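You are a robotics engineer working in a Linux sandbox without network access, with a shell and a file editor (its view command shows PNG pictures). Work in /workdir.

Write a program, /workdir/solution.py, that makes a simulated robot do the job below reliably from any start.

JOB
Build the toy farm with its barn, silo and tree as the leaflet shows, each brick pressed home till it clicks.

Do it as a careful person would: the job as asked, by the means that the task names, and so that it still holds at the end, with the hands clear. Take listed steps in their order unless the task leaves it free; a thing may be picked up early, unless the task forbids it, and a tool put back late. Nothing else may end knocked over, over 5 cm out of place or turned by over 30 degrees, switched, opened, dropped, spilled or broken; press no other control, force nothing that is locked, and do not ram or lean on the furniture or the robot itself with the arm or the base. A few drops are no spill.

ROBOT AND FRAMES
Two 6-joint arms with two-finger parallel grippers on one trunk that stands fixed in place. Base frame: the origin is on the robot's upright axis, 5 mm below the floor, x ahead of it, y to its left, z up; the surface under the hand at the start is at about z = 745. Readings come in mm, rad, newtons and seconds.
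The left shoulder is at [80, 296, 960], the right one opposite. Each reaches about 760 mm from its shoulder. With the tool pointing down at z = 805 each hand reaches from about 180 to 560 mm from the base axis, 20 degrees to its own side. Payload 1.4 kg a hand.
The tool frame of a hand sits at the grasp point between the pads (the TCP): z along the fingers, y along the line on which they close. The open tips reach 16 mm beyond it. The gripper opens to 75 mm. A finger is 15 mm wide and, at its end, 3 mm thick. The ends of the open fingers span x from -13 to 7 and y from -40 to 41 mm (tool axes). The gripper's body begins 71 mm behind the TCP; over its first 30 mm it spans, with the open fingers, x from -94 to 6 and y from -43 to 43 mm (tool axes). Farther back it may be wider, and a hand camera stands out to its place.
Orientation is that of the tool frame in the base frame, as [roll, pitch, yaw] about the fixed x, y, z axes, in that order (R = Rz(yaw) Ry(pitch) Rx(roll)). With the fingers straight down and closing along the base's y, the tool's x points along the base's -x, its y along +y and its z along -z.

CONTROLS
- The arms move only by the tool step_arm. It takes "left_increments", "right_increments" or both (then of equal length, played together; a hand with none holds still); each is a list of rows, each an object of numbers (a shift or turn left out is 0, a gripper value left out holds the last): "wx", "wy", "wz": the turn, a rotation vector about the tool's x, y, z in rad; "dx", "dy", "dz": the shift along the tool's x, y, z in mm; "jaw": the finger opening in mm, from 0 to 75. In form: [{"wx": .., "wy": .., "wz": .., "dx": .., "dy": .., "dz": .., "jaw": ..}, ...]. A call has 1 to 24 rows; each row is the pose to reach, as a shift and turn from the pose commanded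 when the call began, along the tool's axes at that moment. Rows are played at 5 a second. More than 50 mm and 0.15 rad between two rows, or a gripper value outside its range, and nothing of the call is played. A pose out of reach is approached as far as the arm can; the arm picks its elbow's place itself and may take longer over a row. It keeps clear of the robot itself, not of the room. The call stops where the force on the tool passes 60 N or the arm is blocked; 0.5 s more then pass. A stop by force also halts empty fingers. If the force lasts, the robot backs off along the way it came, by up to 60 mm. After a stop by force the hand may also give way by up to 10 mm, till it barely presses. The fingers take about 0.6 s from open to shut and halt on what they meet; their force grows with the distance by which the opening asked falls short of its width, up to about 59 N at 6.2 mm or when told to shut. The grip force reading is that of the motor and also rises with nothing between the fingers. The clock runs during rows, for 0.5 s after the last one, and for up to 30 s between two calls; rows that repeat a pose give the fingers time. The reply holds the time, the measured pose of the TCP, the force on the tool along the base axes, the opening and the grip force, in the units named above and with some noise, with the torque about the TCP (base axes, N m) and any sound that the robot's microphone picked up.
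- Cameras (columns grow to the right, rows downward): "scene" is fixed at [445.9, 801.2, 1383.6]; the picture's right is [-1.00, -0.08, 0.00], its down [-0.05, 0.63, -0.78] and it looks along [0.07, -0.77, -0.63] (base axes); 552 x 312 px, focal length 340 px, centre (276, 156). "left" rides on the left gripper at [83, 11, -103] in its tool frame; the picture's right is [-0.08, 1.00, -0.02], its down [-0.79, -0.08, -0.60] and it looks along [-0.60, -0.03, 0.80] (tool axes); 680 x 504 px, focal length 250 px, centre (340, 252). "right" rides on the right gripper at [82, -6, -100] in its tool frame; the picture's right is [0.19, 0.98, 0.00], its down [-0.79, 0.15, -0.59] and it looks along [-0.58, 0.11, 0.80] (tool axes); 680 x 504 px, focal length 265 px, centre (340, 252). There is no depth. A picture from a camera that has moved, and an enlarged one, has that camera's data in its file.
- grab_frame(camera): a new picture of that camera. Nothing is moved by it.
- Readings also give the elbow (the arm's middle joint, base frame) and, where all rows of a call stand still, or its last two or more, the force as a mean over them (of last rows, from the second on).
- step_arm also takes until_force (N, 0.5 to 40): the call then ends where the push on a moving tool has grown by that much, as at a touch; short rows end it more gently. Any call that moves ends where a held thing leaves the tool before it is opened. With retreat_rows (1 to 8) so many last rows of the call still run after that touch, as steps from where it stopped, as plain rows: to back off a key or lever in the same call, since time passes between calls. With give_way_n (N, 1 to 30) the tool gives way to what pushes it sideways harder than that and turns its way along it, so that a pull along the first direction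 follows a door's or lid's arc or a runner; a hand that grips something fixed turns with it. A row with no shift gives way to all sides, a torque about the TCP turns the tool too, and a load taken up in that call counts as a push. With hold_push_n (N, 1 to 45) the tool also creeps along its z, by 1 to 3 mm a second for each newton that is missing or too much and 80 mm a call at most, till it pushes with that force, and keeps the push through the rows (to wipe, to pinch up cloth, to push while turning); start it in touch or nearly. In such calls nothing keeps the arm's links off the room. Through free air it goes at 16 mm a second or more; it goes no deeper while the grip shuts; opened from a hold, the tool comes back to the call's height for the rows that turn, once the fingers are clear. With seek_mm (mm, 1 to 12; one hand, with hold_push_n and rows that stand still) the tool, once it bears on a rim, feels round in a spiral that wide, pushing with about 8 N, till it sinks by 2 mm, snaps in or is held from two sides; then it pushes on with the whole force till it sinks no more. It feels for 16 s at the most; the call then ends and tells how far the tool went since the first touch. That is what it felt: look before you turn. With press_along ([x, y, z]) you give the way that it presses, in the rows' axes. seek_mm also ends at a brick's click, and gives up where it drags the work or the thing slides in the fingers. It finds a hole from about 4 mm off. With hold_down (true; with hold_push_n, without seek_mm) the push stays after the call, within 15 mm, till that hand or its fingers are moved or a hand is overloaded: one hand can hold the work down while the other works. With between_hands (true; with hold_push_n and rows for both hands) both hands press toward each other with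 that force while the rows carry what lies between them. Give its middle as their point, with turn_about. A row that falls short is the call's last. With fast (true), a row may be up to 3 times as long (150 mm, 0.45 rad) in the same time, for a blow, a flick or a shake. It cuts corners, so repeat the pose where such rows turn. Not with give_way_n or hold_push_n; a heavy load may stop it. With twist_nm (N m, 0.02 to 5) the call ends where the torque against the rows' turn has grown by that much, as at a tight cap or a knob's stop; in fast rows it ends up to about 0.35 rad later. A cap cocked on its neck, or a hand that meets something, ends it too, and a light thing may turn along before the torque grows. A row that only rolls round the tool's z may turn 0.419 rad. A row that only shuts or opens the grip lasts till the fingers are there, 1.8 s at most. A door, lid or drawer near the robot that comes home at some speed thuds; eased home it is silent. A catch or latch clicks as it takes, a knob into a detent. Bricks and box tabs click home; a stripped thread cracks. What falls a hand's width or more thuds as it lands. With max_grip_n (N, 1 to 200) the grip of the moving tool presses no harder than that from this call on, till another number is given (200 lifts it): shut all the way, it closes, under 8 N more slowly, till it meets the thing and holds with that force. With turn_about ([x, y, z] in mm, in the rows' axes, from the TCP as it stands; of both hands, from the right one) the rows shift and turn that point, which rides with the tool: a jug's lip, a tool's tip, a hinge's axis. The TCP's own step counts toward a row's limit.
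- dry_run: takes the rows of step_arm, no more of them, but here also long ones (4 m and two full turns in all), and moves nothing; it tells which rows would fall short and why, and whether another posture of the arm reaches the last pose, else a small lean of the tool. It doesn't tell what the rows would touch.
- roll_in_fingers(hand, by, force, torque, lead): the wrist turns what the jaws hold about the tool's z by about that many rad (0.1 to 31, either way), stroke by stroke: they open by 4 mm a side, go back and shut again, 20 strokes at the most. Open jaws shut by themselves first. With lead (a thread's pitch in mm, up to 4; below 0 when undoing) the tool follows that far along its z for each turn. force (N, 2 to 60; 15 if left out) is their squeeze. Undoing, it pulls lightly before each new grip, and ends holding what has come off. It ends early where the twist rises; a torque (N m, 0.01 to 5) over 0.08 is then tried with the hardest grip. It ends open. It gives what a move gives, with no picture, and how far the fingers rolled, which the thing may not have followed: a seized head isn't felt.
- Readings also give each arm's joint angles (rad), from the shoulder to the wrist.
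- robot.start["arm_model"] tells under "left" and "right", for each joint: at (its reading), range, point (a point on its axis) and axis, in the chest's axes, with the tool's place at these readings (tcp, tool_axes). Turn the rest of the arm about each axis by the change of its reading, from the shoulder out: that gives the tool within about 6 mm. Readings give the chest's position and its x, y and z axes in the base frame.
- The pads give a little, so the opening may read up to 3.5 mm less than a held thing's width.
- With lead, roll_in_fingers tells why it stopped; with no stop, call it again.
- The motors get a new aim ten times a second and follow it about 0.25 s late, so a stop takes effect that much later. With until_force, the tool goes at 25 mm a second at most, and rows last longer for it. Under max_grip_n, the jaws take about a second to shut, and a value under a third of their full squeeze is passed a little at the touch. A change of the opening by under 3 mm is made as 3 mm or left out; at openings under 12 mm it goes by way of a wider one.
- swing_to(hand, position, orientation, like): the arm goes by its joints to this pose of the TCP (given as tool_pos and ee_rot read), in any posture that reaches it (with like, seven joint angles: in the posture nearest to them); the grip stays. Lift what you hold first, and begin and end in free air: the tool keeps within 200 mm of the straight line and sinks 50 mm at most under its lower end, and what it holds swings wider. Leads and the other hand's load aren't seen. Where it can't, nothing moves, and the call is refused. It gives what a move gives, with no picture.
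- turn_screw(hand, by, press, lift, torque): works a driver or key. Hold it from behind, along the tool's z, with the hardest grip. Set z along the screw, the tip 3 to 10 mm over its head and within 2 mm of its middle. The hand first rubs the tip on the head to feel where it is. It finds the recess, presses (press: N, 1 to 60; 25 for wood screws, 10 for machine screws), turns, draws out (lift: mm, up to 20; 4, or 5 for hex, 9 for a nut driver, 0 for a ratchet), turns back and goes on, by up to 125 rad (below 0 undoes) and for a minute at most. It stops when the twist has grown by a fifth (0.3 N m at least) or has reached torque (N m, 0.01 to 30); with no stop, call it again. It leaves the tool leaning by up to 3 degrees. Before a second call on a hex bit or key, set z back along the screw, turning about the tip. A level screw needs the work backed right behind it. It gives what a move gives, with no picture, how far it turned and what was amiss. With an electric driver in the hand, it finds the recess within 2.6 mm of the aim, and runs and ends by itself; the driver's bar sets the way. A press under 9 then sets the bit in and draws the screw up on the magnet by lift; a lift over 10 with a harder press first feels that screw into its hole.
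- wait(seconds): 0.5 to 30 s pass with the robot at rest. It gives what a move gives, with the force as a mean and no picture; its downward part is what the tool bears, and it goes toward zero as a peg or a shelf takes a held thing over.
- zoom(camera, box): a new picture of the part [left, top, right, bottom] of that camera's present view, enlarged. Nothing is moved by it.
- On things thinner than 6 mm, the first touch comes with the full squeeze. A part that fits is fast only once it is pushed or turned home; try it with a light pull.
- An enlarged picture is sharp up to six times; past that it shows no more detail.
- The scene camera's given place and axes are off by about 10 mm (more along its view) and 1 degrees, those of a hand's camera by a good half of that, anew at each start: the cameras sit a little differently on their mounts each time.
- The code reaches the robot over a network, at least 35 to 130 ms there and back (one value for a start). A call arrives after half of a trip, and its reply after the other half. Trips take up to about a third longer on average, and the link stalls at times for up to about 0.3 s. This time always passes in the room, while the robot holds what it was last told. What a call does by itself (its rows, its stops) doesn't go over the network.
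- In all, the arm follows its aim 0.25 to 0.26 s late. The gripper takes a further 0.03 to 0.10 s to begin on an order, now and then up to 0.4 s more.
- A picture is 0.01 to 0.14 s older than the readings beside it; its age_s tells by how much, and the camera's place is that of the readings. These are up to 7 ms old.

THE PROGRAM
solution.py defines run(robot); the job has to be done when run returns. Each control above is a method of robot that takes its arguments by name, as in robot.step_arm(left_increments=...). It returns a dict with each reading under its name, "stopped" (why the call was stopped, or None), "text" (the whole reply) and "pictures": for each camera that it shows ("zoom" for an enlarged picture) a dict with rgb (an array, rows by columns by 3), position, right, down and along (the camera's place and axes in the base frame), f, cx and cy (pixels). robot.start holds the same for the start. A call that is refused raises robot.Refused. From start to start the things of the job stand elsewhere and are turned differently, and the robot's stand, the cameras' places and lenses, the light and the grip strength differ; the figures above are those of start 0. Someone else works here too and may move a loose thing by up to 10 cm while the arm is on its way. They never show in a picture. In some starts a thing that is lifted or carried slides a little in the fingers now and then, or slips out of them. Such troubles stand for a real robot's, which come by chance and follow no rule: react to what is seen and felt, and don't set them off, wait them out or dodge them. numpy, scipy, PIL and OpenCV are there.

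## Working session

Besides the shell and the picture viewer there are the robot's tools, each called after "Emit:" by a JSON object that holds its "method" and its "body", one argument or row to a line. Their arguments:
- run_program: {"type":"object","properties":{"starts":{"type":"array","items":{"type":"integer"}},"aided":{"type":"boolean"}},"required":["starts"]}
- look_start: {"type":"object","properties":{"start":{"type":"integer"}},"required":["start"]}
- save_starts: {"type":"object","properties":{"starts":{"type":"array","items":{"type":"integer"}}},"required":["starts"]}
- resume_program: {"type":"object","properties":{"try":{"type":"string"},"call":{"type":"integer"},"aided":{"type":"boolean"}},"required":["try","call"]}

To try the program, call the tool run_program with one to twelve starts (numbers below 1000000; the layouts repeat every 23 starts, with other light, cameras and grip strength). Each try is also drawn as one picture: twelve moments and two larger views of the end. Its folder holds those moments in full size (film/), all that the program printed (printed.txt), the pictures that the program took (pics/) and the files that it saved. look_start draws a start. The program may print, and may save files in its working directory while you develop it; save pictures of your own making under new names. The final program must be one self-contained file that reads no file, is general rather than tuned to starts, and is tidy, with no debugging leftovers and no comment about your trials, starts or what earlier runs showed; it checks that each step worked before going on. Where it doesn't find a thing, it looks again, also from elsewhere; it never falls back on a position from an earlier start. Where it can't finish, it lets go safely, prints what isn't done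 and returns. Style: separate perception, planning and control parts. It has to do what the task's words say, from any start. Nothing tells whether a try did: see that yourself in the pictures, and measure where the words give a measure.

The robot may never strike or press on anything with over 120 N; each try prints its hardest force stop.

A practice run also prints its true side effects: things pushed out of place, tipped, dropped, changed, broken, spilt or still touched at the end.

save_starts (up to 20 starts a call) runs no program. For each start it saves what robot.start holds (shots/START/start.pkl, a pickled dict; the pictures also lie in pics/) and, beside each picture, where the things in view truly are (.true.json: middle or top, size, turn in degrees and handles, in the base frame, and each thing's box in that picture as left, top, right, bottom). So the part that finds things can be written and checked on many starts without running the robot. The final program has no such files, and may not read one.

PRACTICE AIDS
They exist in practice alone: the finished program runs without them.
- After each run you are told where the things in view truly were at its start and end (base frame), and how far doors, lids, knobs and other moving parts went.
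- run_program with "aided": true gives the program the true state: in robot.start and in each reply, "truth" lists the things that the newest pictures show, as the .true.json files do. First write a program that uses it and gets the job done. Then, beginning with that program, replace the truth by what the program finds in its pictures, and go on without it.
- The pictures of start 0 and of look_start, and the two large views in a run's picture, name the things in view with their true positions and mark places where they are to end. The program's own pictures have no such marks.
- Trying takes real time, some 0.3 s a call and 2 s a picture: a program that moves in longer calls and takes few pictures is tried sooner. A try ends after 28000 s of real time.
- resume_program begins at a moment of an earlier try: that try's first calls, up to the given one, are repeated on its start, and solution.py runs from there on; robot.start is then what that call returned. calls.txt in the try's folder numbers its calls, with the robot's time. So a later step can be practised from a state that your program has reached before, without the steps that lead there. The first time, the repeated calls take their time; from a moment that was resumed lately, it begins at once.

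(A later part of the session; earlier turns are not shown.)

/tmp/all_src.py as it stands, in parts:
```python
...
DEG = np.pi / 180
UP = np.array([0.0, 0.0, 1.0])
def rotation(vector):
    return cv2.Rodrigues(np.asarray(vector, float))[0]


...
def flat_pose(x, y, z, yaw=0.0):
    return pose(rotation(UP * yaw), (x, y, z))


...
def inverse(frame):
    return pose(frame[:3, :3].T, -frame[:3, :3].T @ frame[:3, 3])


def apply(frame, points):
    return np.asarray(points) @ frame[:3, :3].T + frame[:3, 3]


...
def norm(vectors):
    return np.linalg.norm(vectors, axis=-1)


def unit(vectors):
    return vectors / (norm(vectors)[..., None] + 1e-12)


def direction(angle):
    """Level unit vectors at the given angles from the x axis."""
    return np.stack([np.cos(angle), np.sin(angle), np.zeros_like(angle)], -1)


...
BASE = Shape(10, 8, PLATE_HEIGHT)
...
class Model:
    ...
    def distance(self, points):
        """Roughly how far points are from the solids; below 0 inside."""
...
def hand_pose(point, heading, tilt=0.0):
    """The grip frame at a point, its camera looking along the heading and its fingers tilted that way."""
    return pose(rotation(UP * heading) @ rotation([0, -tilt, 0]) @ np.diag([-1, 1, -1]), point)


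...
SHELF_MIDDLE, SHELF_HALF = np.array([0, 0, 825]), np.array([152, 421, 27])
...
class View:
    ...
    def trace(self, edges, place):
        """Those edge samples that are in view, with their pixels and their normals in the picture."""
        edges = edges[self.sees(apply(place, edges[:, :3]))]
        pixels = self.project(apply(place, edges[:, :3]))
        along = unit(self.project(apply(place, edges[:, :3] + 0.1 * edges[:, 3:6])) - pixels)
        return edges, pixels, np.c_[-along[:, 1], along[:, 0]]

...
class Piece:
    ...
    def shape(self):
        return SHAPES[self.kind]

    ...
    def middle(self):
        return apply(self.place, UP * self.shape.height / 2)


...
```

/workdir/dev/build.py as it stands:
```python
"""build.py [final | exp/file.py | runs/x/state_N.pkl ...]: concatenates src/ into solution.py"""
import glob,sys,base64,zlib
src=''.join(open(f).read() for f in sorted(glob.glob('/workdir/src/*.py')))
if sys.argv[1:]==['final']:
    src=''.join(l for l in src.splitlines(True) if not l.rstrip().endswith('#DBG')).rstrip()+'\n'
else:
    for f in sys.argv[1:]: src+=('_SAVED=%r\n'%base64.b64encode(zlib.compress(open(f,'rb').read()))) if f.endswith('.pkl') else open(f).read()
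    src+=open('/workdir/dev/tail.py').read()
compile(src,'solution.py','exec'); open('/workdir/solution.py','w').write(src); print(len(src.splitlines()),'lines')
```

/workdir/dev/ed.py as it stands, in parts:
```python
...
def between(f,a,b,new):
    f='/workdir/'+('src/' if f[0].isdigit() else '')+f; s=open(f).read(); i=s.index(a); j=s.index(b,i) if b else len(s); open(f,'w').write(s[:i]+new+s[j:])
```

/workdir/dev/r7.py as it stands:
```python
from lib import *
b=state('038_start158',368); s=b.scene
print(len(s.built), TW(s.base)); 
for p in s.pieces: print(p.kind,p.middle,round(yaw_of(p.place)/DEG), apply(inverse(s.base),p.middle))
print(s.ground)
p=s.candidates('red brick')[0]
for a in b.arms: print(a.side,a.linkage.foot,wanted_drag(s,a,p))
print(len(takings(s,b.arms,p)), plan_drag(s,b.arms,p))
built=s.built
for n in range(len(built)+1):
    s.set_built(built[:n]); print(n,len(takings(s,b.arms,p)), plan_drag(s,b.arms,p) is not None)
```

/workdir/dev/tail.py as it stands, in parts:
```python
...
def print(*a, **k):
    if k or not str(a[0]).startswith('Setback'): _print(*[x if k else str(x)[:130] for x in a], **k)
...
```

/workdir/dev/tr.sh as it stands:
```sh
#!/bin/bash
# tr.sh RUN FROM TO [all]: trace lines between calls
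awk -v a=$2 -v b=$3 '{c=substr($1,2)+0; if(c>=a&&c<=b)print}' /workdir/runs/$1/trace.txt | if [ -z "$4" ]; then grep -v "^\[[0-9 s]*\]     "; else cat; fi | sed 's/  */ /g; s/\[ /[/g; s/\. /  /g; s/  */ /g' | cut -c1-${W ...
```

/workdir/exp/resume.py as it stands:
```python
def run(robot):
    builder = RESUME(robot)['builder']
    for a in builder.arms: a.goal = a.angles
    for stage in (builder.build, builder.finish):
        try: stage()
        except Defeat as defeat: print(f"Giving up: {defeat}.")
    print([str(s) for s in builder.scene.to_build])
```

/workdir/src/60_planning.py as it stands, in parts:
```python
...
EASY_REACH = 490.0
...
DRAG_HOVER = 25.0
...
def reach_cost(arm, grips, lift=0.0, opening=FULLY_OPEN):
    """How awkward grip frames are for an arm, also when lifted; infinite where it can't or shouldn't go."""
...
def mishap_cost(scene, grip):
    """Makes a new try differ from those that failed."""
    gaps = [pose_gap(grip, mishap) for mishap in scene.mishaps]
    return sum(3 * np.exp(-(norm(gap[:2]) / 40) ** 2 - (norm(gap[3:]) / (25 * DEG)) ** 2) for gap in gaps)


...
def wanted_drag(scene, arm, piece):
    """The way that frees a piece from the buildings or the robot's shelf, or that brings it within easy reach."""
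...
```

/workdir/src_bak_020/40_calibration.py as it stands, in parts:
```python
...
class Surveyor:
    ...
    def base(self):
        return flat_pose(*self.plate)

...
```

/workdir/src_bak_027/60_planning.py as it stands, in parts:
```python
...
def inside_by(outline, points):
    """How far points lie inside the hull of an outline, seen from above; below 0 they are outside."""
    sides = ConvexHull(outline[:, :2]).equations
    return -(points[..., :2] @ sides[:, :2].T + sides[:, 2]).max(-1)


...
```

```bash
cd /workdir && cp -r src src_bak_038 && cat > /tmp/e.py <<'E'
import sys; sys.path.insert(0,'/workdir/dev')
from ed import *
between('60_planning.py','def wanted_drag(','    ignore = [piece, BASE] if piece.stray','''def wanted_drags(scene, arm, piece):
    """The ways that free a piece from the robot's shelf or the buildings, or bring it within easy reach, and their costs."""
    ways = direction(np.arange(24) * np.pi / 12)
    if piece.middle[0] < SHELF_HALF[0] + 90 and abs(piece.middle[1]) < SHELF_HALF[1] + 50:
        return [(80 * ways[0], 0)]
    away = (piece.middle - arm.linkage.foot) * [1, 1, 0]
    drags = [(-unit(away) * np.clip(norm(away) - EASY_REACH, 40, 200), 15)]
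    local = apply(inverse(scene.base), piece.middle)
    if scene.buildings and scene.buildings.distance(local[None])[0] < piece.shape.radius + 25:
        room = sum(scene.buildings.distance(local + ways * length) for length in (15, 30, 60))
        drags.append((60 * scene.base[:3, :3] @ ways[room.argmax()], 0))
    return drags


def drags_along(scene, arm, outline, way):
    """The cost, the first grip frame and the shift of each drag that takes an outline roughly one way."""
    tip = outline[outline[:, 2] > outline[:, 2].max() - 2].mean(0) - 4 * unit(way)
    pulls, drags = [], []
    for swerve, share in itertools.product(np.arange(-90, 91, 15) * DEG, (1, 0.7, 0.4)):
        shift = rotation(UP * swerve) @ way * share
        tipping = -inside_by(outline, tip + 0.9 * np.ptp(outline[:, 2]) * unit(shift))
        pulls.append((3 * abs(swerve) + 2 * swerve ** 4 + 8 * (1 - share) + 0.7 * max(tipping, 0), shift))
    for tilt, roll in itertools.product(np.arange(5, 66, 5) * DEG, np.array([-130, -100, -70, 0, 70, 100, 130]) * DEG):
        first = hand_pose(tip + 2 * UP, np.arctan2(-way[1], -way[0]), tilt) @ flat_pose(0, 0, 0, roll)
        cost = reach_cost(arm, first, DRAG_HOVER, 0) + 3 * abs(tilt - 20 * DEG) + 8 * np.cos(roll) ** 4
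        if np.isfinite(cost):
            drags += [(cost + 3 * mishap_cost(scene, first) + extra, first, shift) for extra, shift in pulls]
    return drags


def plan_drag(scene, arms, piece):
    """A way to draw a piece along under the shut fingers without tipping it: the arm and its first and last grip frame, or None."""
    outline = apply(piece.place, piece.shape.outline)
    plans = [(cost + extra, arm, first, shift) for arm in arms for way, extra in wanted_drags(scene, arm, piece)
             for cost, first, shift in drags_along(scene, arm, outline, way)]
''')
E
cat dev/ed.py; python /tmp/e.py; grep -n -A14 "^def plan_drag" src/60_planning.py; cd dev; sed -i 's/wanted_drag(/wanted_drags(/' r7.py; python r7.py | tail -10; timeout 500 python r8.py 038_start158
```

```text
def sub(f,a,b,n=1):
    f='/workdir/'+('src/' if f[0].isdigit() else '')+f; s=open(f).read(); assert a in s,(f,a); open(f,'w').write(s.replace(a,b) if n==0 else s.replace(a,b,n))
def between(f,a,b,new):
    f='/workdir/'+('src/' if f[0].isdigit() else '')+f; s=open(f).read(); i=s.index(a); j=s.index(b,i) if b else len(s); open(f,'w').write(s[:i]+new+s[j:])
370:def plan_drag(scene, arms, piece):
371-    """A way to draw a piece along under the shut fingers without tipping it: the arm and its first and last grip frame, or None."""
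372-    outline = apply(piece.place, piece.shape.outline)
373-    plans = [(cost + extra, arm, first, shift) for arm in arms for way, extra in wanted_drags(scene, arm, piece)
374-             for cost, first, shift in drags_along(scene, arm, outline, way)]
375-    ignore = [piece, BASE] if piece.stray else [piece]
376-    for _, arm, first, shift in sorted(plans, key=lambda plan: plan[0]):
377-        shifts = np.linspace(0, shift, int(norm(shift) / 10) + 2)
378-        trail, grips = (apply(piece.place, piece.shape.skin) + shifts[2:, None]).reshape(-1, 3), shifted(first, shifts)
379-        if inside_by(scene.ground, piece.middle + shift) > 0 and scene.clearance(trail, np.full(len(trail), 6), ignore) > 0:
380-            if np.isfinite(reach_cost(arm, grips[-1], 0, 0)) and hand_clearance(scene, arm, grips, 0, ignore=[piece]) > 0:
381-                return arm, first, grips[-1]
382-    return None
383-
384-
       [  0.92,  -0.37,  -0.08, 142.18],
       [  0.06,   0.34,  -0.94, 767.38],
       [  0.  ,   0.  ,   0.  ,   1.  ]]))
0 4 True
1 4 True
2 4 True
3 2 True
4 2 True
5 0 True
6 0 True
038_start158 8 red brick [485. 241.] -171 {0: 31, 1: 9}
    [615. 199.] [-121.   62.] ok [[-25.0, 70.0], [-8.0, 40.0]] 1.6
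038_start158 19 green brick [485. 241.] -171 {0: 35, 1: 4, 2: 1}
```

```bash
cd /workdir && ls runs/038_start158/state_3[5-7]* && python dev/build.py runs/038_start158/state_$(ls runs/038_start158 | grep -E 'state_3[0-6]' | sed 's/state_//;s/.pkl//' | sort -n | tail -1).pkl exp/resume.py
```

```text
runs/038_start158/state_369.pkl
runs/038_start158/state_371.pkl
runs/038_start158/state_377.pkl
2810 lines
```

```bash
cd /workdir && W=190 dev/tr.sh 038_start152 680 790 all | head -120
```

```text
[680 797s] TEXT step_arm ['heard: click']
[681 797s] in hand 0.82 0.89 [0.1 0 -0.1 -0 0 0 ]
[681 797s] press 30 [0.06, 0.05, 0.18, -0.07, 0.09, 0.15] [-2.1 -1 27.8]
[682 800s] released [1.9 1.7 0.4 0.4 -0.4 -0 ] 55.7
[686 809s] DRAG white tile left [685.1 214.9 741.3] [-139.4 19 0 ] [0.5 -0.1 -0.9]
[689 818s] drag contact [-1.7 -0.3 0.1 -0.1 0.2 0.1] [-2.7 0.5 5.6]
[690 821s] drag end [7.3 -1.6 1.6 -0.6 -1.5 -0.1] [3.7 -1.1 1.5]
[694 828s] PICK white tile left [558.4 232.3 741.8] tilt 24.0 width 31.5
[696 831s] close look 0.99 0.99 [-0 0 0 0 0 -0.] z 0.52
[696 831s] approach True [-0.4 -0.2 -0.2] -0.14
[696 831s] settle [-1.5 1.9 -26.5 -0.1 0.2 -0.3] [4.8 16.5 8.8 7 9.5 8.6] [0.9 -0.8 -1.7 1.6 -0.7 -0.5]
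[697 832s] settle [0.4 1.6 1.5 0.1 -0.2 -0 ] [4.8 16 9 6.9 9.5 9.1] [0.9 -1.8 -1.2 1.7 -0.7 -1.5]
[699 833s] close look 0.99 0.99 [0.1 0.1 0.1 -0 -0 0 ] z 0.51
[699 833s] settle [0.6 1.5 -3.9 -0.1 -0.1 0.3] [4.8 16.3 9.1 7.4 9.5 9.1] [0.9 -1.4 -0.9 0.7 -0.7 -1.5]
[700 834s] settle [1.5 1.2 0.5 -0 -0.4 -0.1] [4.8 16.1 9.2 8.1 9.5 8.6] [0.9 -1.6 -0.7 -0.7 -0.7 -2.4]
[701 835s] settle [-1.2 0.6 -0.8 -0.1 0.3 0.2] [4.8 16.1 9.2 7.7 9.5 8.2] [0.9 -1.6 -0.7 0 -0.7 -1.6]
[702 836s] settle [1.8 0.4 0.4 -0.1 -0.4 0 ] [4.8 16.1 9.2 6.8 9.5 8.1] [0.9 -1.6 -0.7 -1.8 -0.7 -1.8]
[703 837s] settle [0.1 0.9 -0.6 0 0 0.2] [4.8 16.1 9.2 7.1 9.5 8.1] [0.9 -1.6 -0.7 -2.3 -0.7 -1.8]
[704 838s] gripped 30.5 [0.5 0.7 0.2 -0.1 -0 -0.1]
[705 839s] PLACE white tile of step 7 left [0 0 0.]
[707 842s] in hand 0.87 0.87 [-0.1 0.2 -1 -0 -0 -0 ]
[707 842s] sighting 0.4 12
[707 842s] hover [1.7 1.3 18.2 -0.6 0.4 0.1]
[707 842s] settle [-1.1 -1.9 -10.7 0.7 -0.1 -0.1] [5.2 17.1 8.7 6.9 9.4 8.6] [1.8 -3.6 0.4 -2.7 -0.8 -0.8]
[708 843s] settle [-0.3 0.7 -3.8 0.4 0.6 0.1] [5.1 18.1 7.7 5.9 9.4 8.6] [1.6 -1.6 -1.6 -0.7 -0.9 -0.8]
[709 844s] settle [2.2 -2.2 2.5 -0.4 -0.5 0.1] [4.9 17.9 8.4 5.3 9.4 8.6] [1.9 -1.9 -2.9 -2.1 -0.9 -0.8]
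[710 845s] settle [-0.5 0 1 0.1 0.1 -0.1] [4.7 17.9 8.4 4.5 9.2 8.6] [1.3 -1.9 -2.9 -0.4 -1.2 -0.8]
[711 845s] in hand 0.9 0.9 [-0 -0 0 0 -0 0.]
[711 845s] aligned [0.32, -0.2, 6.02, -0.07, -0.12, 0.13]
[711 845s] line up [0.0, 1.52, 0.0, -0.09, -0.29, -0.06] [89.8 99.1 16.2 35 53.8 22 ] [4.7 17.9 8.4 4.5 9.2 8.6] [1.3 -1.9 -2.9 -0.4 -1.2 -0.8]
[713 847s] in hand 0.9 0.9 [-0 0 0 0 0 -0.]
[713 847s] touch white tile [0.45, -0.49, 4.67, 0.38, 0.11, 0.13] [-0.3 -0.6 8.8]
[713 847s] missed
[715 849s] settle [-2.9 2.6 -0.9 -0 0.2 -0.1] [4.7 17.9 8.4 4.5 9.2 8.6] [1.3 -1.9 -2.9 -0.4 -1.2 -0.8]
[716 850s] settle [-1.3 1.6 -1.2 0.1 0.1 0.2] [4.8 18.6 9.3 5.2 9.2 8.4] [1.1 -3.3 -0.9 -2 -1.2 -0.2]
[717 851s] settle [0.1 0.3 -0.1 -0 -0 -0.1] [4.8 18.7 9.5 5.3 9.2 8.1] [1.1 -3.5 -0.6 -2.2 -1.2 -0.8]
[718 851s] in hand 0.91 0.91 [-0 -0 0 -0 -0 -0.]
[718 851s] aligned [-0.21, -0.5, 7.37, -0.08, 0.09, 0.12]
[718 851s] line up [0.0, 2.58, 0.0, -0.04, 0.24, -0.08] [85.8 99.6 10.1 41.8 50.9 22.2] [4.8 18.7 9.5 5.3 9.2 8.1] [1.1 -3.5 -0.6 -2.2 -1.2 -0.8]
[720 852s] in hand 0.91 0.91 [-0 0 0 0 -0 -0.]
[720 852s] touch white tile [-0.3, -0.43, 4.6, 0.31, 0.31, 0.12] [-0.7 2.3 7.8]
[720 852s] missed
[722 855s] settle [-0.8 1.3 -0.7 0.1 -0.1 -0.1] [4.8 18.8 9.5 5.3 9.2 8.1] [1.1 -3.8 -0.6 -2.2 -1.2 -0.8]
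[723 855s] in hand 0.9 0.9 [0.1 0.1 -0.1 0 -0 -0 ]
[723 855s] aligned [0.5, -1.96, 8.03, -0.1, 0.15, 0.11]
[723 855s] line up [0.0, 2.84, 0.0, 1.39, 0.74, -0.11] [88 6.1 95.9 48.8 49 22.3] [4.8 18.8 9.5 5.3 9.2 8.1] [1.1 -3.8 -0.6 -2.2 -1.2 -0.8]
[724 856s] line up [0.0, 2.77, 0.0, 0.49, -0.02, -0.1] [87.3 6.2 96.2 52 54.1 22 ] [4.8 18.8 9.5 5.6 9.1 8.1] [1.1 -3.8 -0.6 -1.7 -1.6 -0.8]
[725 856s] line up [0.0, 2.69, 0.0, 0.43, 0.04, -0.11] [88.5 6.3 96.3 52.1 52.6 22.2] [4.8 18.8 9.5 5.6 9.1 8.1] [1.1 -3.8 -0.6 -1.7 -1.6 -0.8]
[726 857s] line up [0.0, 2.83, 0.0, 0.43, -0.03, -0.15] [90 6 96.3 52.2 53.7 23.8] [4.8 18.8 9.5 5.6 9.1 8.1] [1.1 -3.8 -0.6 -1.7 -1.6 -0.8]
[727 858s] line up [0.0, 2.76, 0.0, 0.42, 0.12, -0.11] [89.6 6.1 96.3 52.2 52.9 22.1] [4.8 18.8 9.5 5.6 9.1 8.1] [1.1 -3.8 -0.6 -1.7 -1.6 -0.8]
[728 859s] line up [0.0, 2.68, 0.0, -1.55, 0.15, -0.11] [89.1 6.2 96.6 59.5 53 22 ] [4.8 18.8 9.5 5.4 9.1 8.1] [1.1 -3.8 -0.6 -2 -1.6 -0.8]
[729 860s] line up [0.0, 2.8, 0.0, 0.94, 0.58, -0.11] [87.1 5.7 96.9 49.9 51.2 22 ] [4 18.8 9.5 5 9.1 8.1] [2.8 -3.8 -0.6 -1.1 -1.6 -0.8]
[730 860s] line up [0.0, 2.65, 0.0, 0.95, -0.36, -0.11] [88.4 6.4 96.4 50.2 56.3 21.9] [4 18.8 9.5 5 8.8 8.1] [2.8 -3.8 -0.6 -1.1 -2.1 -0.8]
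[731 861s] line up [0.0, 2.83, 0.0, -1.02, -0.41, -0.11] [89.6 5.9 96.5 57.6 55.8 22.2] [4 18.8 9.5 4.7 8.8 8.1] [2.8 -3.8 -0.6 -1.6 -2.1 -0.8]
[732 862s] line up [0.0, 2.7, 0.0, 0.99, -0.43, -0.11] [89.5 6.1 96.8 49.8 56 22.2] [4 18.8 9.5 4.3 8.8 8.1] [2.8 -3.8 -0.6 -0.6 -2.1 -0.8]
[733 863s] line up [0.0, 2.64, 0.0, 0.57, -0.43, -0.11] [90 5.9 97.7 50.6 55.7 21.9] [4 18.8 9.5 4.3 8.8 8.1] [2.8 -3.8 -0.6 -0.6 -2.1 -0.8]
[734 864s] line up [0.0, 2.22, 0.0, 0.02, -0.44, -0.11] [90.1 5.5 0.9 50.1 55.8 22.1] [4 18.8 8.5 4.3 8.8 8.1] [2.8 -3.8 -2.6 -0.6 -2.1 -0.8]
[735 864s] in hand 0.89 0.89 [-0.1 -0 0.1 0 0 0 ]
[735 864s] aligned [0.98, -0.04, 7.0, 0.34, -0.08, 0.22]
[735 864s] line up [0.0, 2.32, 0.0, 0.02, -0.69, -0.08] [90.1 5.5 0.9 50.1 55.8 22.1] [4 18.8 8.5 4.3 8.8 8.1] [2.8 -3.8 -2.6 -0.6 -2.1 -0.8]
[736 865s] line up [0.0, 2.11, 0.0, -0.13, 0.65, -0.08] [91.2 5.8 1.2 50.3 50.9 21.9] [4 18.8 8.5 4.3 8.6 8.1] [2.8 -3.8 -2.6 -0.6 -1.7 -0.8]
[737 865s] line up [0.0, 2.03, 0.0, 0.08, -0.1, -0.07] [91.1 6.1 0.9 49.8 56.1 21.9] [4 18.8 8.5 4.3 8.4 8.1] [2.8 -3.8 -2.6 -0.6 -2.2 -0.8]
[738 865s] in hand 0.89 0.89 [0 0 -0.1 -0 0 -0 ]
[738 865s] aligned [0.46, -0.28, 7.08, 0.3, -0.03, 0.16]
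[738 865s] line up [0.0, 2.36, 0.0, -0.02, -0.09, -0.09] [91.1 6.1 0.9 49.8 56.1 21.9] [4 18.8 8.5 4.3 8.4 8.1] [2.8 -3.8 -2.6 -0.6 -2.2 -0.8]
[740 867s] in hand 0.9 0.9 [-0.1 -0 0.1 -0 -0 0 ]
[740 867s] touch white tile [0.57, -0.7, 4.64, 0.32, -0.04, 0.15] [-2.1 2.4 7.2]
[740 867s] missed
[742 869s] settle [-1.4 1.4 -1 0.1 0.2 -0.1] [4 18.5 8.5 4.3 8.4 8.1] [2.8 -3.2 -2.6 -0.6 -2.2 -0.8]
[743 870s] settle [1.4 -0.6 0.1 -0.1 -0 0.1] [4.1 17.9 7.6 4.3 8.4 7.9] [2.6 -1.9 -4.6 -0.6 -2.2 -0.3]
[744 870s] in hand 0.9 0.9 [0 0 -0.1 0 0 -0 ]
[744 870s] aligned [-1.05, 0.57, 7.06, -0.01, 0.05, -0.14]
[744 870s] line up [0.0, 2.55, 0.0, -1.49, 0.64, 0.04] [86.2 94.3 20.3 38.1 49.1 17.2] [4.1 17.9 7.6 4.3 8.4 7.9] [2.6 -1.9 -4.6 -0.6 -2.2 -0.3]
[745 871s] line up [0.0, 0.07, 0.0, 0.13, 0.12, 0.02] [91.2 96.1 29.2 23.2 53.9 18.1] [3.1 17.9 6.6 3.3 8.2 7.9] [0.6 -1.9 -6.6 1.4 -2.5 -0.3]
[746 871s] in hand 0.9 0.9 [-0 -0 0.1 0 -0 0 ]
[746 871s] aligned [-0.27, -0.17, 4.97, -0.26, -0.22, -0.09]
[747 872s] line up [0.0, 1.89, 0.0, 1.38, 0.51, -0.01] [91.3 92.7 29.1 18.7 53 19.8] [3.1 17.9 6.6 3.3 8.2 7.9] [0.6 -1.9 -6.6 1.4 -2.5 -0.3]
[748 873s] line up [0.0, 1.48, 0.0, 1.33, 0.03, 0.03] [91.3 93.9 28.9 18.9 55.7 18.3] [3.1 17.9 6.6 3.3 8.2 7.9] [0.6 -1.9 -6.6 1.4 -2.6 -0.3]
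[749 874s] line up [0.0, 1.47, 0.0, 1.29, 0.26, 0.03] [91.1 93.9 29 19 54.1 18.2] [3.1 17.9 6.6 3.3 8.2 7.9] [0.6 -1.9 -6.6 1.4 -2.6 -0.3]
[750 874s] line up [0.0, 1.2, 0.0, 1.28, 0.3, 0.03] [90.8 93.8 30.6 17.7 54 18 ] [3.1 17.9 6.6 3.3 8.2 7.9] [0.6 -1.9 -6.6 1.4 -2.6 -0.3]
[751 875s] line up [0.0, 1.01, 0.0, 1.04, 0.3, 0.03] [90.4 94.5 30.1 18.9 54.4 18.2] [3.1 17.9 6.6 3.3 8.2 7.9] [0.6 -1.9 -6.6 1.4 -2.6 -0.3]
[752 876s] line up [0.0, 1.07, 0.0, 0.98, 0.29, 0.03] [90.5 94.3 30.2 19 54.3 18.2] [3.1 17.9 6.6 3.3 8.2 7.9] [0.6 -1.9 -6.6 1.4 -2.6 -0.3]
[753 877s] line up [0.0, 1.07, 0.0, 0.98, 0.29, 0.03] [90.5 94.3 30.2 19 54.3 18.2] [3.1 17.9 6.6 3.3 8.2 7.9] [0.6 -1.9 -6.6 1.4 -2.6 -0.3]
[754 878s] line up [0.0, 0.62, 0.0, 0.47, 0.56, 0.03] [88.5 94.4 32.3 19 53.9 18.1] [2.5 17.9 5.7 3.3 8.2 7.9] [1.9 -1.9 -8.6 1.4 -2.6 -0.3]
[755 879s] line up [0.0, 1.27, 0.0, 0.74, 0.18, 0.03] [89.6 93.5 30.3 19.6 55.9 18.1] [2.5 17.9 4.7 3.3 8.2 7.9] [1.9 -1.9 -6.7 1.4 -2.6 -0.3]
[756 879s] line up [0.0, 1.02, 0.0, -0.41, 0.01, 0.03] [91.1 94.3 30.1 24 56 18.1] [2.5 17.9 4.7 3.2 8.2 7.9] [1.9 -1.9 -6.7 1 -2.6 -0.3]
[757 879s] in hand 0.9 0.9 [0 0 -0.1 0 -0 0 ]
[757 879s] aligned [0.08, 0.57, 5.47, -0.13, -0.37, -0.02]
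[757 879s] line up [0.0, 1.15, 0.0, -0.51, -0.4, 0.03] [91.1 94.3 30.1 24 56 18.1] [2.5 17.9 4.7 3.2 8.2 7.9] [1.9 -1.9 -6.7 1 -2.6 -0.3]
[758 880s] line up [0.0, 1.22, 0.0, -0.47, -0.38, 0.03] [91.1 94.1 30.1 23.9 55.8 18.1] [2.5 17.9 4.7 3.2 8.2 7.9] [1.9 -1.9 -6.7 1 -2.6 -0.3]
[759 880s] in hand 0.9 0.9 [0 0 -0 0 -0 -0.]
[759 880s] aligned [0.1, 0.62, 5.51, -0.13, -0.37, -0.02]
[759 880s] line up [0.0, 1.19, 0.0, -0.56, -0.44, 0.04] [91.1 94.1 30.1 23.9 55.8 18.1] [2.5 17.9 4.7 3.2 8.2 7.9] [1.9 -1.9 -6.7 1 -2.6 -0.3]
[761 882s] in hand 0.9 0.9 [0 0 -0 -0 -0 0.]
[761 882s] touch white tile [0.29, 0.71, 3.72, 0.2, -0.2, -0.1] [-1.4 1.2 9 ]
[761 882s] missed
[763 884s] settle [0.3 -1 3.3 -0.4 0.1 0.1] [2.5 17.9 4.7 3.2 8.2 7.9] [1.9 -1.9 -6.7 1 -2.6 -0.3]
[764 885s] settle [0.6 -0.6 3.3 -0.2 -0.1 -0.1] [2.5 17.9 4.7 3.2 8.6 7.7] [1.9 -1.9 -6.7 1 -3.3 -0.8]
[765 886s] settle [1.7 -1.3 3.5 -0.3 -0.3 0.3] [2.5 17.9 4.7 3.4 8.5 7 ] [1.9 -1.9 -6.7 1.3 -3.2 0.6]
[766 887s] settle [1.1 -1.2 1.9 -0.3 -0.3 -0 ] [2.5 17.9 5.1 3.4 8.5 6.9] [1.9 -1.9 -7.4 1.3 -3.2 0.5]
[767 888s] settle [1.3 -0.7 2 -0.1 -0.3 0 ] [2.5 17.9 5.1 3.4 8.5 6.9] [1.9 -1.9 -7.4 1.3 -3.2 0.5]
[768 888s] settle [1.3 -1.2 1.5 -0.3 -0.3 0 ] [2.5 17.9 5.3 3.4 8.6 6.9] [1.9 -1.9 -7.8 1.3 -3.1 0.5]
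[769 888s] in hand 0.9 0.9 [-0 -0 0 0 -0 0.]
[769 888s] aligned [0.23, 0.73, 3.94, 0.26, 1.19, -0.07]
[770 890s] line up [0.0, -0.03, 0.0, -0.6, -0.7, 0.04] [87.7 2.6 10.1 45.3 49.2 21.9] [2.5 17.9 5.3 3.4 8.6 6.9] [1.9 -1.9 -7.8 1.3 -3.1 0.5]
[771 890s] line up [0.0, -0.66, 0.0, -0.53, -0.42, 0.04] [87.9 4.4 9.9 45.2 47.1 21.9] [2.5 17.9 5.3 3.4 8.7 6.9] [1.9 -1.9 -7.8 1.3 -3.4 0.5]
[772 891s] line up [0.0, -0.69, 0.0, -0.69, 0.06, 0.08] [89.3 4.4 10.2 45.6 43.9 20.2] [2.5 17.9 5.3 3.4 8.6 6.9] [1.9 -1.9 -7.8 1.3 -3.2 0.5]
[773 892s] line up [0.0, -0.63, 0.0, -0.65, 0.04, 0.04] [90.4 4.2 10 45.5 45.4 22.1] [2.5 17.9 5.3 3.4 8.6 6.9] [1.9 -1.9 -7.8 1.3 -3.2 0.5]
[774 893s] line up [0.0, -0.56, 0.0, -0.61, 0.07, 0.04] [90.2 4.1 10 45.4 45.3 22 ] [2.5 17.9 5.3 3.4 8.6 6.9] [1.9 -1.9 -7.8 1.3 -3.2 0.5]
[775 893s] line up [0.0, -0.71, 0.0, -0.62, 0.31, 0.04] [91.1 4.4 10.1 45.4 45.9 22.1] [2.5 17.9 5.3 3.4 8.6 6.9] [1.9 -1.9 -7.8 1.3 -3.2 0.5]
[776 894s] line up [0.0, -0.66, 0.0, -0.62, 0.44, 0.04] [90.2 4.2 10 45.4 45.6 22 ] [2.5 17.9 5.3 3.4 8.6 6.9] [1.9 -1.9 -7.8 1.3 -3.2 0.5]
[777 895s] line up [0.0, -0.52, 0.0, -0.55, 0.36, 0.04] [89 3.9 9.9 45.4 47.2 22.1] [2.5 17.9 5.3 3.4 8.6 6.9] [1.9 -1.9 -7.8 1.3 -3.2 0.5]
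[778 896s] line up [0.0, -0.58, 0.0, 0.75, 0.49, 0.05] [89.5 4.1 9.9 40.4 45.7 21.7] [2.5 17.9 5.3 4.3 8.6 6.9] [1.9 -1.9 -7.8 -0.6 -3.2 0.5]
[779 897s] line up [0.0, -0.71, 0.0, -0.69, -0.51, 0.04] [90.3 4.3 10.2 45.5 51.2 21.9] [2.5 17.9 5.3 4.1 8.3 6.9] [1.9 -1.9 -7.8 -1.2 -3.9 0.5]
[780 897s] line up [0.0, -0.66, 0.0, -0.7, 0.36, 0.08] [90.1 4.2 10.2 45.6 45.5 20.4] [2.5 17.9 5.3 4.1 7.9 6.9] [1.9 -1.9 -7.8 -1.2 -3.1 0.5]
[781 898s] line up [0.0, -0.6, 0.0, -0.6, 0.37, 0.04] [89.4 4.1 10 45.4 45.9 21.9] [2.5 17.9 5.3 4.1 7.9 6.9] [1.9 -1.9 -7.8 -1.2 -3.1 0.5]
[783 899s] in hand 0.88 0.88 [0 0 -0 -0 -0 -0.]
[783 899s] aligned [0.26, 0.73, 4.04, 0.3, 1.21, -0.05]
[784 900s] line up [0.0, 0.25, 0.0, -1.64, -0.86, 0.07] [89.6 1.9 13.9 45.5 45.9 20.2] [2.5 18.3 5.3 4.1 7.9 6.9] [1.9 -2.8 -7.8 -1.2 -3.1 0.5]
[785 901s] line up [0.0, -0.38, 0.0, -0.22, 0.33, 0.07] [89.5 2.8 15.5 38.7 39.7 20.4] [2.5 18.3 5.3 4 7.7 6.9] [1.9 -2.8 -7.8 -1.1 -2.7 0.5]
```

Emit:
{"method": "resume_program", "body": {
  "try": "038_start158",
  "call": 369
}}

```text
start 158: the program ran to its end; ended at 1347 s after 591 calls; force stops 0; side effects: none; picture: runs/039_start158/film.png
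truly, at the start (base frame, mm): beige base plate middle [454.0, 151.0, 749.0], turned 9.0 degrees; red two-by-three brick middle [405.0, 602.0, 755.0], turned -136.0 degrees; red two-by-three brick middle [627.0, 172.0, 755.0], turned -27.0 degrees; yellow two-by-two brick middle [446.0, -338.0, 755.0], turned -76.0 degrees; red two-by-three brick middle [605.0, 347.0, 755.0], turned -177.0 degrees; red two-by-three brick middle [429.0, 457.0, 755.0], turned 2.0 degrees; white three-by-six building plate middle [760.0, 457.0, 749.0], turned -39.0 degrees; red two-by-three brick middle [378.0, -96.0, 755.0], turned -34.0 degrees; grey two-by-three sloped brick middle [455.0, 32.0, 755.0], turned -55.0 degrees; grey two-by-three sloped brick middle [571.0, 498.0, 755.0], turned 67.0 degrees; grey two-by-three sloped brick middle [373.0, -164.0, 755.0], turned 9.0 degrees; grey two-by-three sloped brick middle [557.0, -178.0, 755.0], turned -18.0 degrees; white two-by-three building tile middle [712.0, 278.0, 747.0], turned 6.0 degrees; blue round brick middle [451.0, -32.0, 755.0], turned 159.0 degrees; white round brick middle [743.0, 367.0, 755.0], turned 41.0 degrees; blue round brick middle [630.0, -45.0, 755.0], turned -78.0 degrees
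truly, at the end (base frame, mm): beige base plate middle [483.0, 239.0, 749.0], turned 10.0 degrees; red two-by-three brick middle [488.0, 215.0, 762.0], turned -80.0 degrees; red two-by-three brick middle [519.0, 221.0, 807.0], turned -80.0 degrees; yellow two-by-two brick middle [521.0, 213.0, 762.0], turned 10.0 degrees; red two-by-three brick middle [488.0, 215.0, 781.0], turned 100.0 degrees; red two-by-three brick middle [551.0, 227.0, 762.0], turned -80.0 degrees; white three-by-six building plate middle [519.0, 221.0, 794.0], turned 10.0 degrees; red two-by-three brick middle [551.0, 227.0, 781.0], turned 100.0 degrees; grey two-by-three sloped brick middle [551.0, 227.0, 806.0], turned 10.0 degrees; grey two-by-three sloped brick middle [535.0, 224.0, 826.0], turned 10.0 degrees; grey two-by-three sloped brick middle [488.0, 215.0, 807.0], turned -170.0 degrees; grey two-by-three sloped brick middle [503.0, 218.0, 826.0], turned -170.0 degrees; white two-by-three building tile middle [519.0, 221.0, 836.0], turned -80.0 degrees; blue round brick middle [426.0, 196.0, 762.0], turned -170.0 degrees; white round brick middle [426.0, 196.0, 819.0], turned -80.0 degrees; blue round brick middle [426.0, 196.0, 800.0], turned 10.0 degrees
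  return _methods._mean(a, axis=axis, dtype=dtype,
  ret = ret.dtype.type(ret / rcount)
[]
```

```bash
cd /workdir && grep -E "touch white tile|missed|SETB|PUT white t|PICK white t|click|pop|press " runs/038_start152/trace.txt | awk -F'[][ ]' '$2>700 && $2<1000' | cut -c1-130; echo; grep -E "touch white tile|missed|SETB|PUT white t|PICK white t" runs/038_start159/trace.txt | cut -c1-130
```

```text
[713 847s]   touch white tile [0.45, -0.49, 4.67, 0.38, 0.11, 0.13] [-0.3 -0.6  8.8]
[713 847s]   missed
[720 852s]   touch white tile [-0.3, -0.43, 4.6, 0.31, 0.31, 0.12] [-0.7  2.3  7.8]
[720 852s]   missed
[740 867s]   touch white tile [0.57, -0.7, 4.64, 0.32, -0.04, 0.15] [-2.1  2.4  7.2]
[740 867s]   missed
[761 882s]   touch white tile [0.29, 0.71, 3.72, 0.2, -0.2, -0.1] [-1.4  1.2  9. ]
[761 882s]   missed
[793 906s]   touch white tile [0.21, 0.67, 3.78, 0.18, 1.08, 0.13] [-1.3  0.8  8.7]
[793 906s]   missed
[795 908s] SETBACK the white tile of step 7 does not go onto its studs
[806 919s]   touch white tile [0.18, -0.72, 4.72, 0.44, 0.27, -0.01] [-1.9  0.8  7.1]
[806 919s]   missed
[817 927s]   touch white tile [0.24, 0.7, 3.87, 0.63, 0.25, 0.07] [-0.1  1.   8.9]
[817 927s]   missed
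[843 947s]   touch white tile [0.14, -1.13, 4.98, -0.84, 0.07, -0.13] [-0.6  0.7  8.9]
[843 947s]   missed
[854 955s]   touch white tile [0.22, 0.66, 3.8, 0.58, 0.19, 0.18] [1.  0.4 8.3]
[854 955s]   missed
[894 985s]   touch white tile [0.2, 0.66, 3.74, -0.64, 0.41, -0.05] [0.  1.  8.1]
[894 985s]   missed
[896 987s] SETBACK the white tile of step 7 does not go onto its studs
[900 992s] PUT white tile [359.9 119.8 738. ] lean 0.0
[906 1002s] PICK white tile right [358.5 116.7 741.2] tilt 16.0 width 47.5
[936 1035s]   touch white tile [-0.17, -0.03, 3.49, 0.02, 0.33, -0.11] [-2.  -1.3  8.7]
[939 1038s]   TEXT step_arm ['heard: click']
[940 1038s]   press 24 [-0.29, -0.05, 0.39, -0.01, 0.49, -0.11] [-0.7 -0.6 22.5]
[948 1051s]   tip press 12 [ 3.5  1.5 14.6] [ 0.1  0.2  1.9  0.1  0.2 -0.1]
[949 1052s]   tip press 18 [-0.4 -1.1 16.8] [ 0.1  0.6  3.1 -0.   0.  -0. ]
[950 1053s]   tip press 24 [ 0.5 -1.2 23.3] [-0.3  0.2  3.6 -0.1  0.1  0. ]
[980 1095s]   TEXT step_arm ['heard: click']
[981 1095s]   press 12 [0.21, -0.9, -0.55, 0.04, -0.11, 0.11] [ 1.5 -2.2 11. ]

[216 295s]   missed
[387 486s] PICK white tile left [329.4 304.6 743.4] tilt 16.0 width 47.5
[405 506s]   touch white tile [-1.2, -0.54, 4.99, 0.07, -0.07, -0.12] [-2.7  3.   9.4]
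[405 506s]   missed
[424 520s]   touch white tile [-0.18, 0.34, 4.98, -0.15, -0.19, -0.17] [-1.6  2.4  8.9]
[424 520s]   missed
[446 536s]   touch white tile [-0.29, -0.23, 4.89, -0.29, -0.29, -0.09] [-1.3  1.9  8.3]
[446 536s]   missed
[458 544s]   touch white tile [-0.72, -0.2, 4.87, -0.18, -0.42, -0.11] [-0.2  0.3  8. ]
[458 544s]   missed
[468 551s]   touch white tile [-0.71, 0.15, 4.93, -0.12, -0.23, 0.0] [-1.1  0.8  8.8]
[468 551s]   missed
[470 553s] SETBACK the white tile of step 7 does not go onto its studs
[492 572s]   touch white tile [-1.38, -0.15, 4.68, -0.24, -0.31, -0.0] [-2.7  2.2  7.1]
[492 572s]   missed
[503 579s]   touch white tile [-0.06, 0.1, 4.78, -0.29, -0.06, 0.02] [-0.7  1.7  9.9]
[503 579s]   missed
[516 588s]   touch white tile [0.66, -0.12, 3.58, -0.03, -0.57, 0.01] [-0.8  0.1  7.3]
```

```bash
cd /workdir && grep -n -E "np\.(mean|median)" src/*.py | cut -c1-190; grep -E "SETB|DRAG|drag |PUT|lead|SEARCH" runs/039_start158/trace.txt | cut -c1-170
cat > dev/m9.py <<'E'
import glob,re,numpy as np
np.set_printoptions(suppress=True,precision=2,linewidth=200)
seqs=[]
for f in sorted(glob.glob('/workdir/runs/03[1-9]_*/trace.txt')):
    cur=[]
    for l in open(f):
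        if ' touch ' in l: cur.append([np.array(eval(re.search(r'\[[-0-9., e]*,[-0-9., e]*\]',l).group(0))),True,l.split('touch')[1].split('[')[0]])
        elif 'missed' in l: cur[-1][1]=False
        elif 'released' in l and cur: seqs.append((f.split('/')[-2],cur)); cur=[]
print(len(seqs),np.bincount([len(s) for _,s in seqs]))
for n,s in seqs:
    if len(s)>=4: print(n,s[0][2],' '.join(str(t[0][:3].round(1).tolist()) for t in s))
ent=np.array([s[-1][0] for _,s in seqs]); print(ent.mean(0),ent.std(0))
E
python dev/m9.py
```

```text
src/30_vision.py:87:        return np.median(sample(self.image, self.project(points)), 0)
src/37_strays.py:96:    SHOW('  fallen', fit.outline, fit.studs, 'in view', in_view, 'filled', np.mean(inside(place) > 0.5), 'unrest', unrest(place), 'lean', lean_of(place) / DEG, place[:3, 
src/37_strays.py:98:    return place if fit.outline > 0.6 and in_view > 0.6 and np.mean(inside(place) > 0.5) > 0.75 and unrest(place) < 5 else None
src/45_scene.py:129:        pieces = sorted(self.stock(kind)[0], key=lambda piece: np.mean(piece.lightness))
src/45_scene.py:217:        table = np.median(view.image[clear & ~plate], 0) if (clear & ~plate).mean() > 0.1 else self.table_colour
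src/45_scene.py:222:        for region, samples in regions + ([(plate, [np.median(tones[plate], 0)])] if plate.any() else []):
[371 501s] DRAG red brick left [628.4 170.5 751.6] [-88.7 -27.4   0. ] [ 0.3 -0.1 -0.9]
[374 510s]   drag contact [-0.4  3.5 -0.  -0.1  0.2  0.3] [ 3.2 -0.8  5. ]
[375 513s]   drag end [ 1.6  1.6 -2.8 -0.1 -0.   0.1] [ 3.5 -1.3  1.3]
[417 566s] PUT grey slope [386.2 -89.9 742.4] lean 0.0
[487 657s] PUT grey slope [386.2 -89.9 742.4] lean 0.0
[527 712s] DRAG white tile left [710.3 278.6 744.9] [-109.8  117.2    0. ] [ 0.6 -0.  -0.8]
[530 721s]   drag contact [-1.7 -0.6 -0.1  0.1  0.4 -0.3] [-4.6 -1.2  5.9]
[531 726s]   drag end [ 4.3 -7.6  1.2 -0.6 -0.9 -1. ] [ 5.2 -0.4  1.5]
[652 874s] PUT blue round [404.2  36.1 742.4] lean 0.0
[688 925s] DRAG white round left [742.6 367.1 751.3] [-193.2   31.9    0. ] [ 0.7  0.1 -0.7]
[691 933s]   drag contact [ 0.8  1.   0.8  0.4  0.2 -0.1] [-0.7 -0.4  5.2]
[692 938s]   drag end [-13.9  -1.8 -20.2  -0.2   3.8   0.2] [ 3.5 -0.4 -3. ]
[696 944s] SEARCH ['white round'] [742.6 367.1 751.3]
[698 947s]   lead white round [832.4 384.6 742.5]
[699 947s]   lead white round [607.  278.2 742.5]
[700 947s] SEARCH ['white round'] [535.6 397.2 751.3]
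[702 966s]   lead white round [720.8 370.8 742.5]
[710 981s] SETBACK the white round is not between the fingers
[712 983s] SEARCH ['white round'] [700.7 370.6 756.8]
[714 986s]   lead white round [721.7 391.7 742.5]
[717 997s] DRAG white round left [703.2 387.7 758. ] [-125.8  -97.4    0. ] [ 0.6  0.1 -0.8]
[720 1004s]   drag contact [ 0.  -1.   1.3  0.2  0.  -0.2] [-6.1 -0.7  6.6]
[721 1008s]   drag end [-17.5   0.4 -21.2   0.4   4.2  -0.4] [ 1.   1.  -0.2]
[730 1025s] SETBACK the white round is not where it was
[732 1027s] SEARCH ['white round'] [560.  290.7 758. ]
[734 1030s]   lead white round [675.9 391.4 742.3]
[742 1049s] PUT white round [435.5 530.3 761.4] lean 101.01
[748 1062s] SEARCH ['white round'] [436.8 533.2 751.9]
[750 1067s]   lead white round [447.6 530.8 742.3]
[761 1089s] PUT white round [438.5 537.  747.9] lean 21.85
[768 1101s] SEARCH ['white round'] [435.7 535.4 751.9]
[798 1147s] PUT white round [386.2 -35.9 742.1] lean 0.0
[913 1285s] PUT green brick [386.2 -35.9 742.1] lean 0.0
546 [  0 470  52  19   2   0   0   1   1   0   0   1]
034_start147  grey slope  [0.0, 0.6, 4.6] [-0.5, 0.9, 4.5] [0.8, -0.4, 4.4] [-0.1, -0.1, 0.2]
034_start148  red brick  [-0.8, -0.5, 4.2] [0.3, 1.6, 4.4] [-0.5, -0.0, 4.4] [0.2, 1.3, 4.5] [-0.9, -0.2, 4.4] [0.7, -0.2, 4.1] [-0.2, 0.0, 2.9]
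038_start152  white plate  [-0.3, 1.1, 4.8] [-0.2, 0.8, 4.6] [0.2, -0.9, 4.9] [0.3, -0.0, 3.7]
038_start152  white tile  [0.4, -0.5, 4.7] [-0.3, -0.4, 4.6] [0.6, -0.7, 4.6] [0.3, 0.7, 3.7] [0.2, 0.7, 3.8] [0.2, -0.7, 4.7] [0.2, 0.7, 3.9] [0.1, -1.1, 5.0] [0.2, 0.7, 3.8] [0.2, 0.7, 3.7] [-0.2, -0.0, 3.5]
038_start159  white tile  [-1.2, -0.5, 5.0] [-0.2, 0.3, 5.0] [-0.3, -0.2, 4.9] [-0.7, -0.2, 4.9] [-0.7, 0.2, 4.9] [-1.4, -0.2, 4.7] [-0.1, 0.1, 4.8] [0.7, -0.1, 3.6]
[0.08 0.02 2.63 0.01 0.14 0.03] [0.28 0.25 1.05 0.36 0.43 0.18]
```

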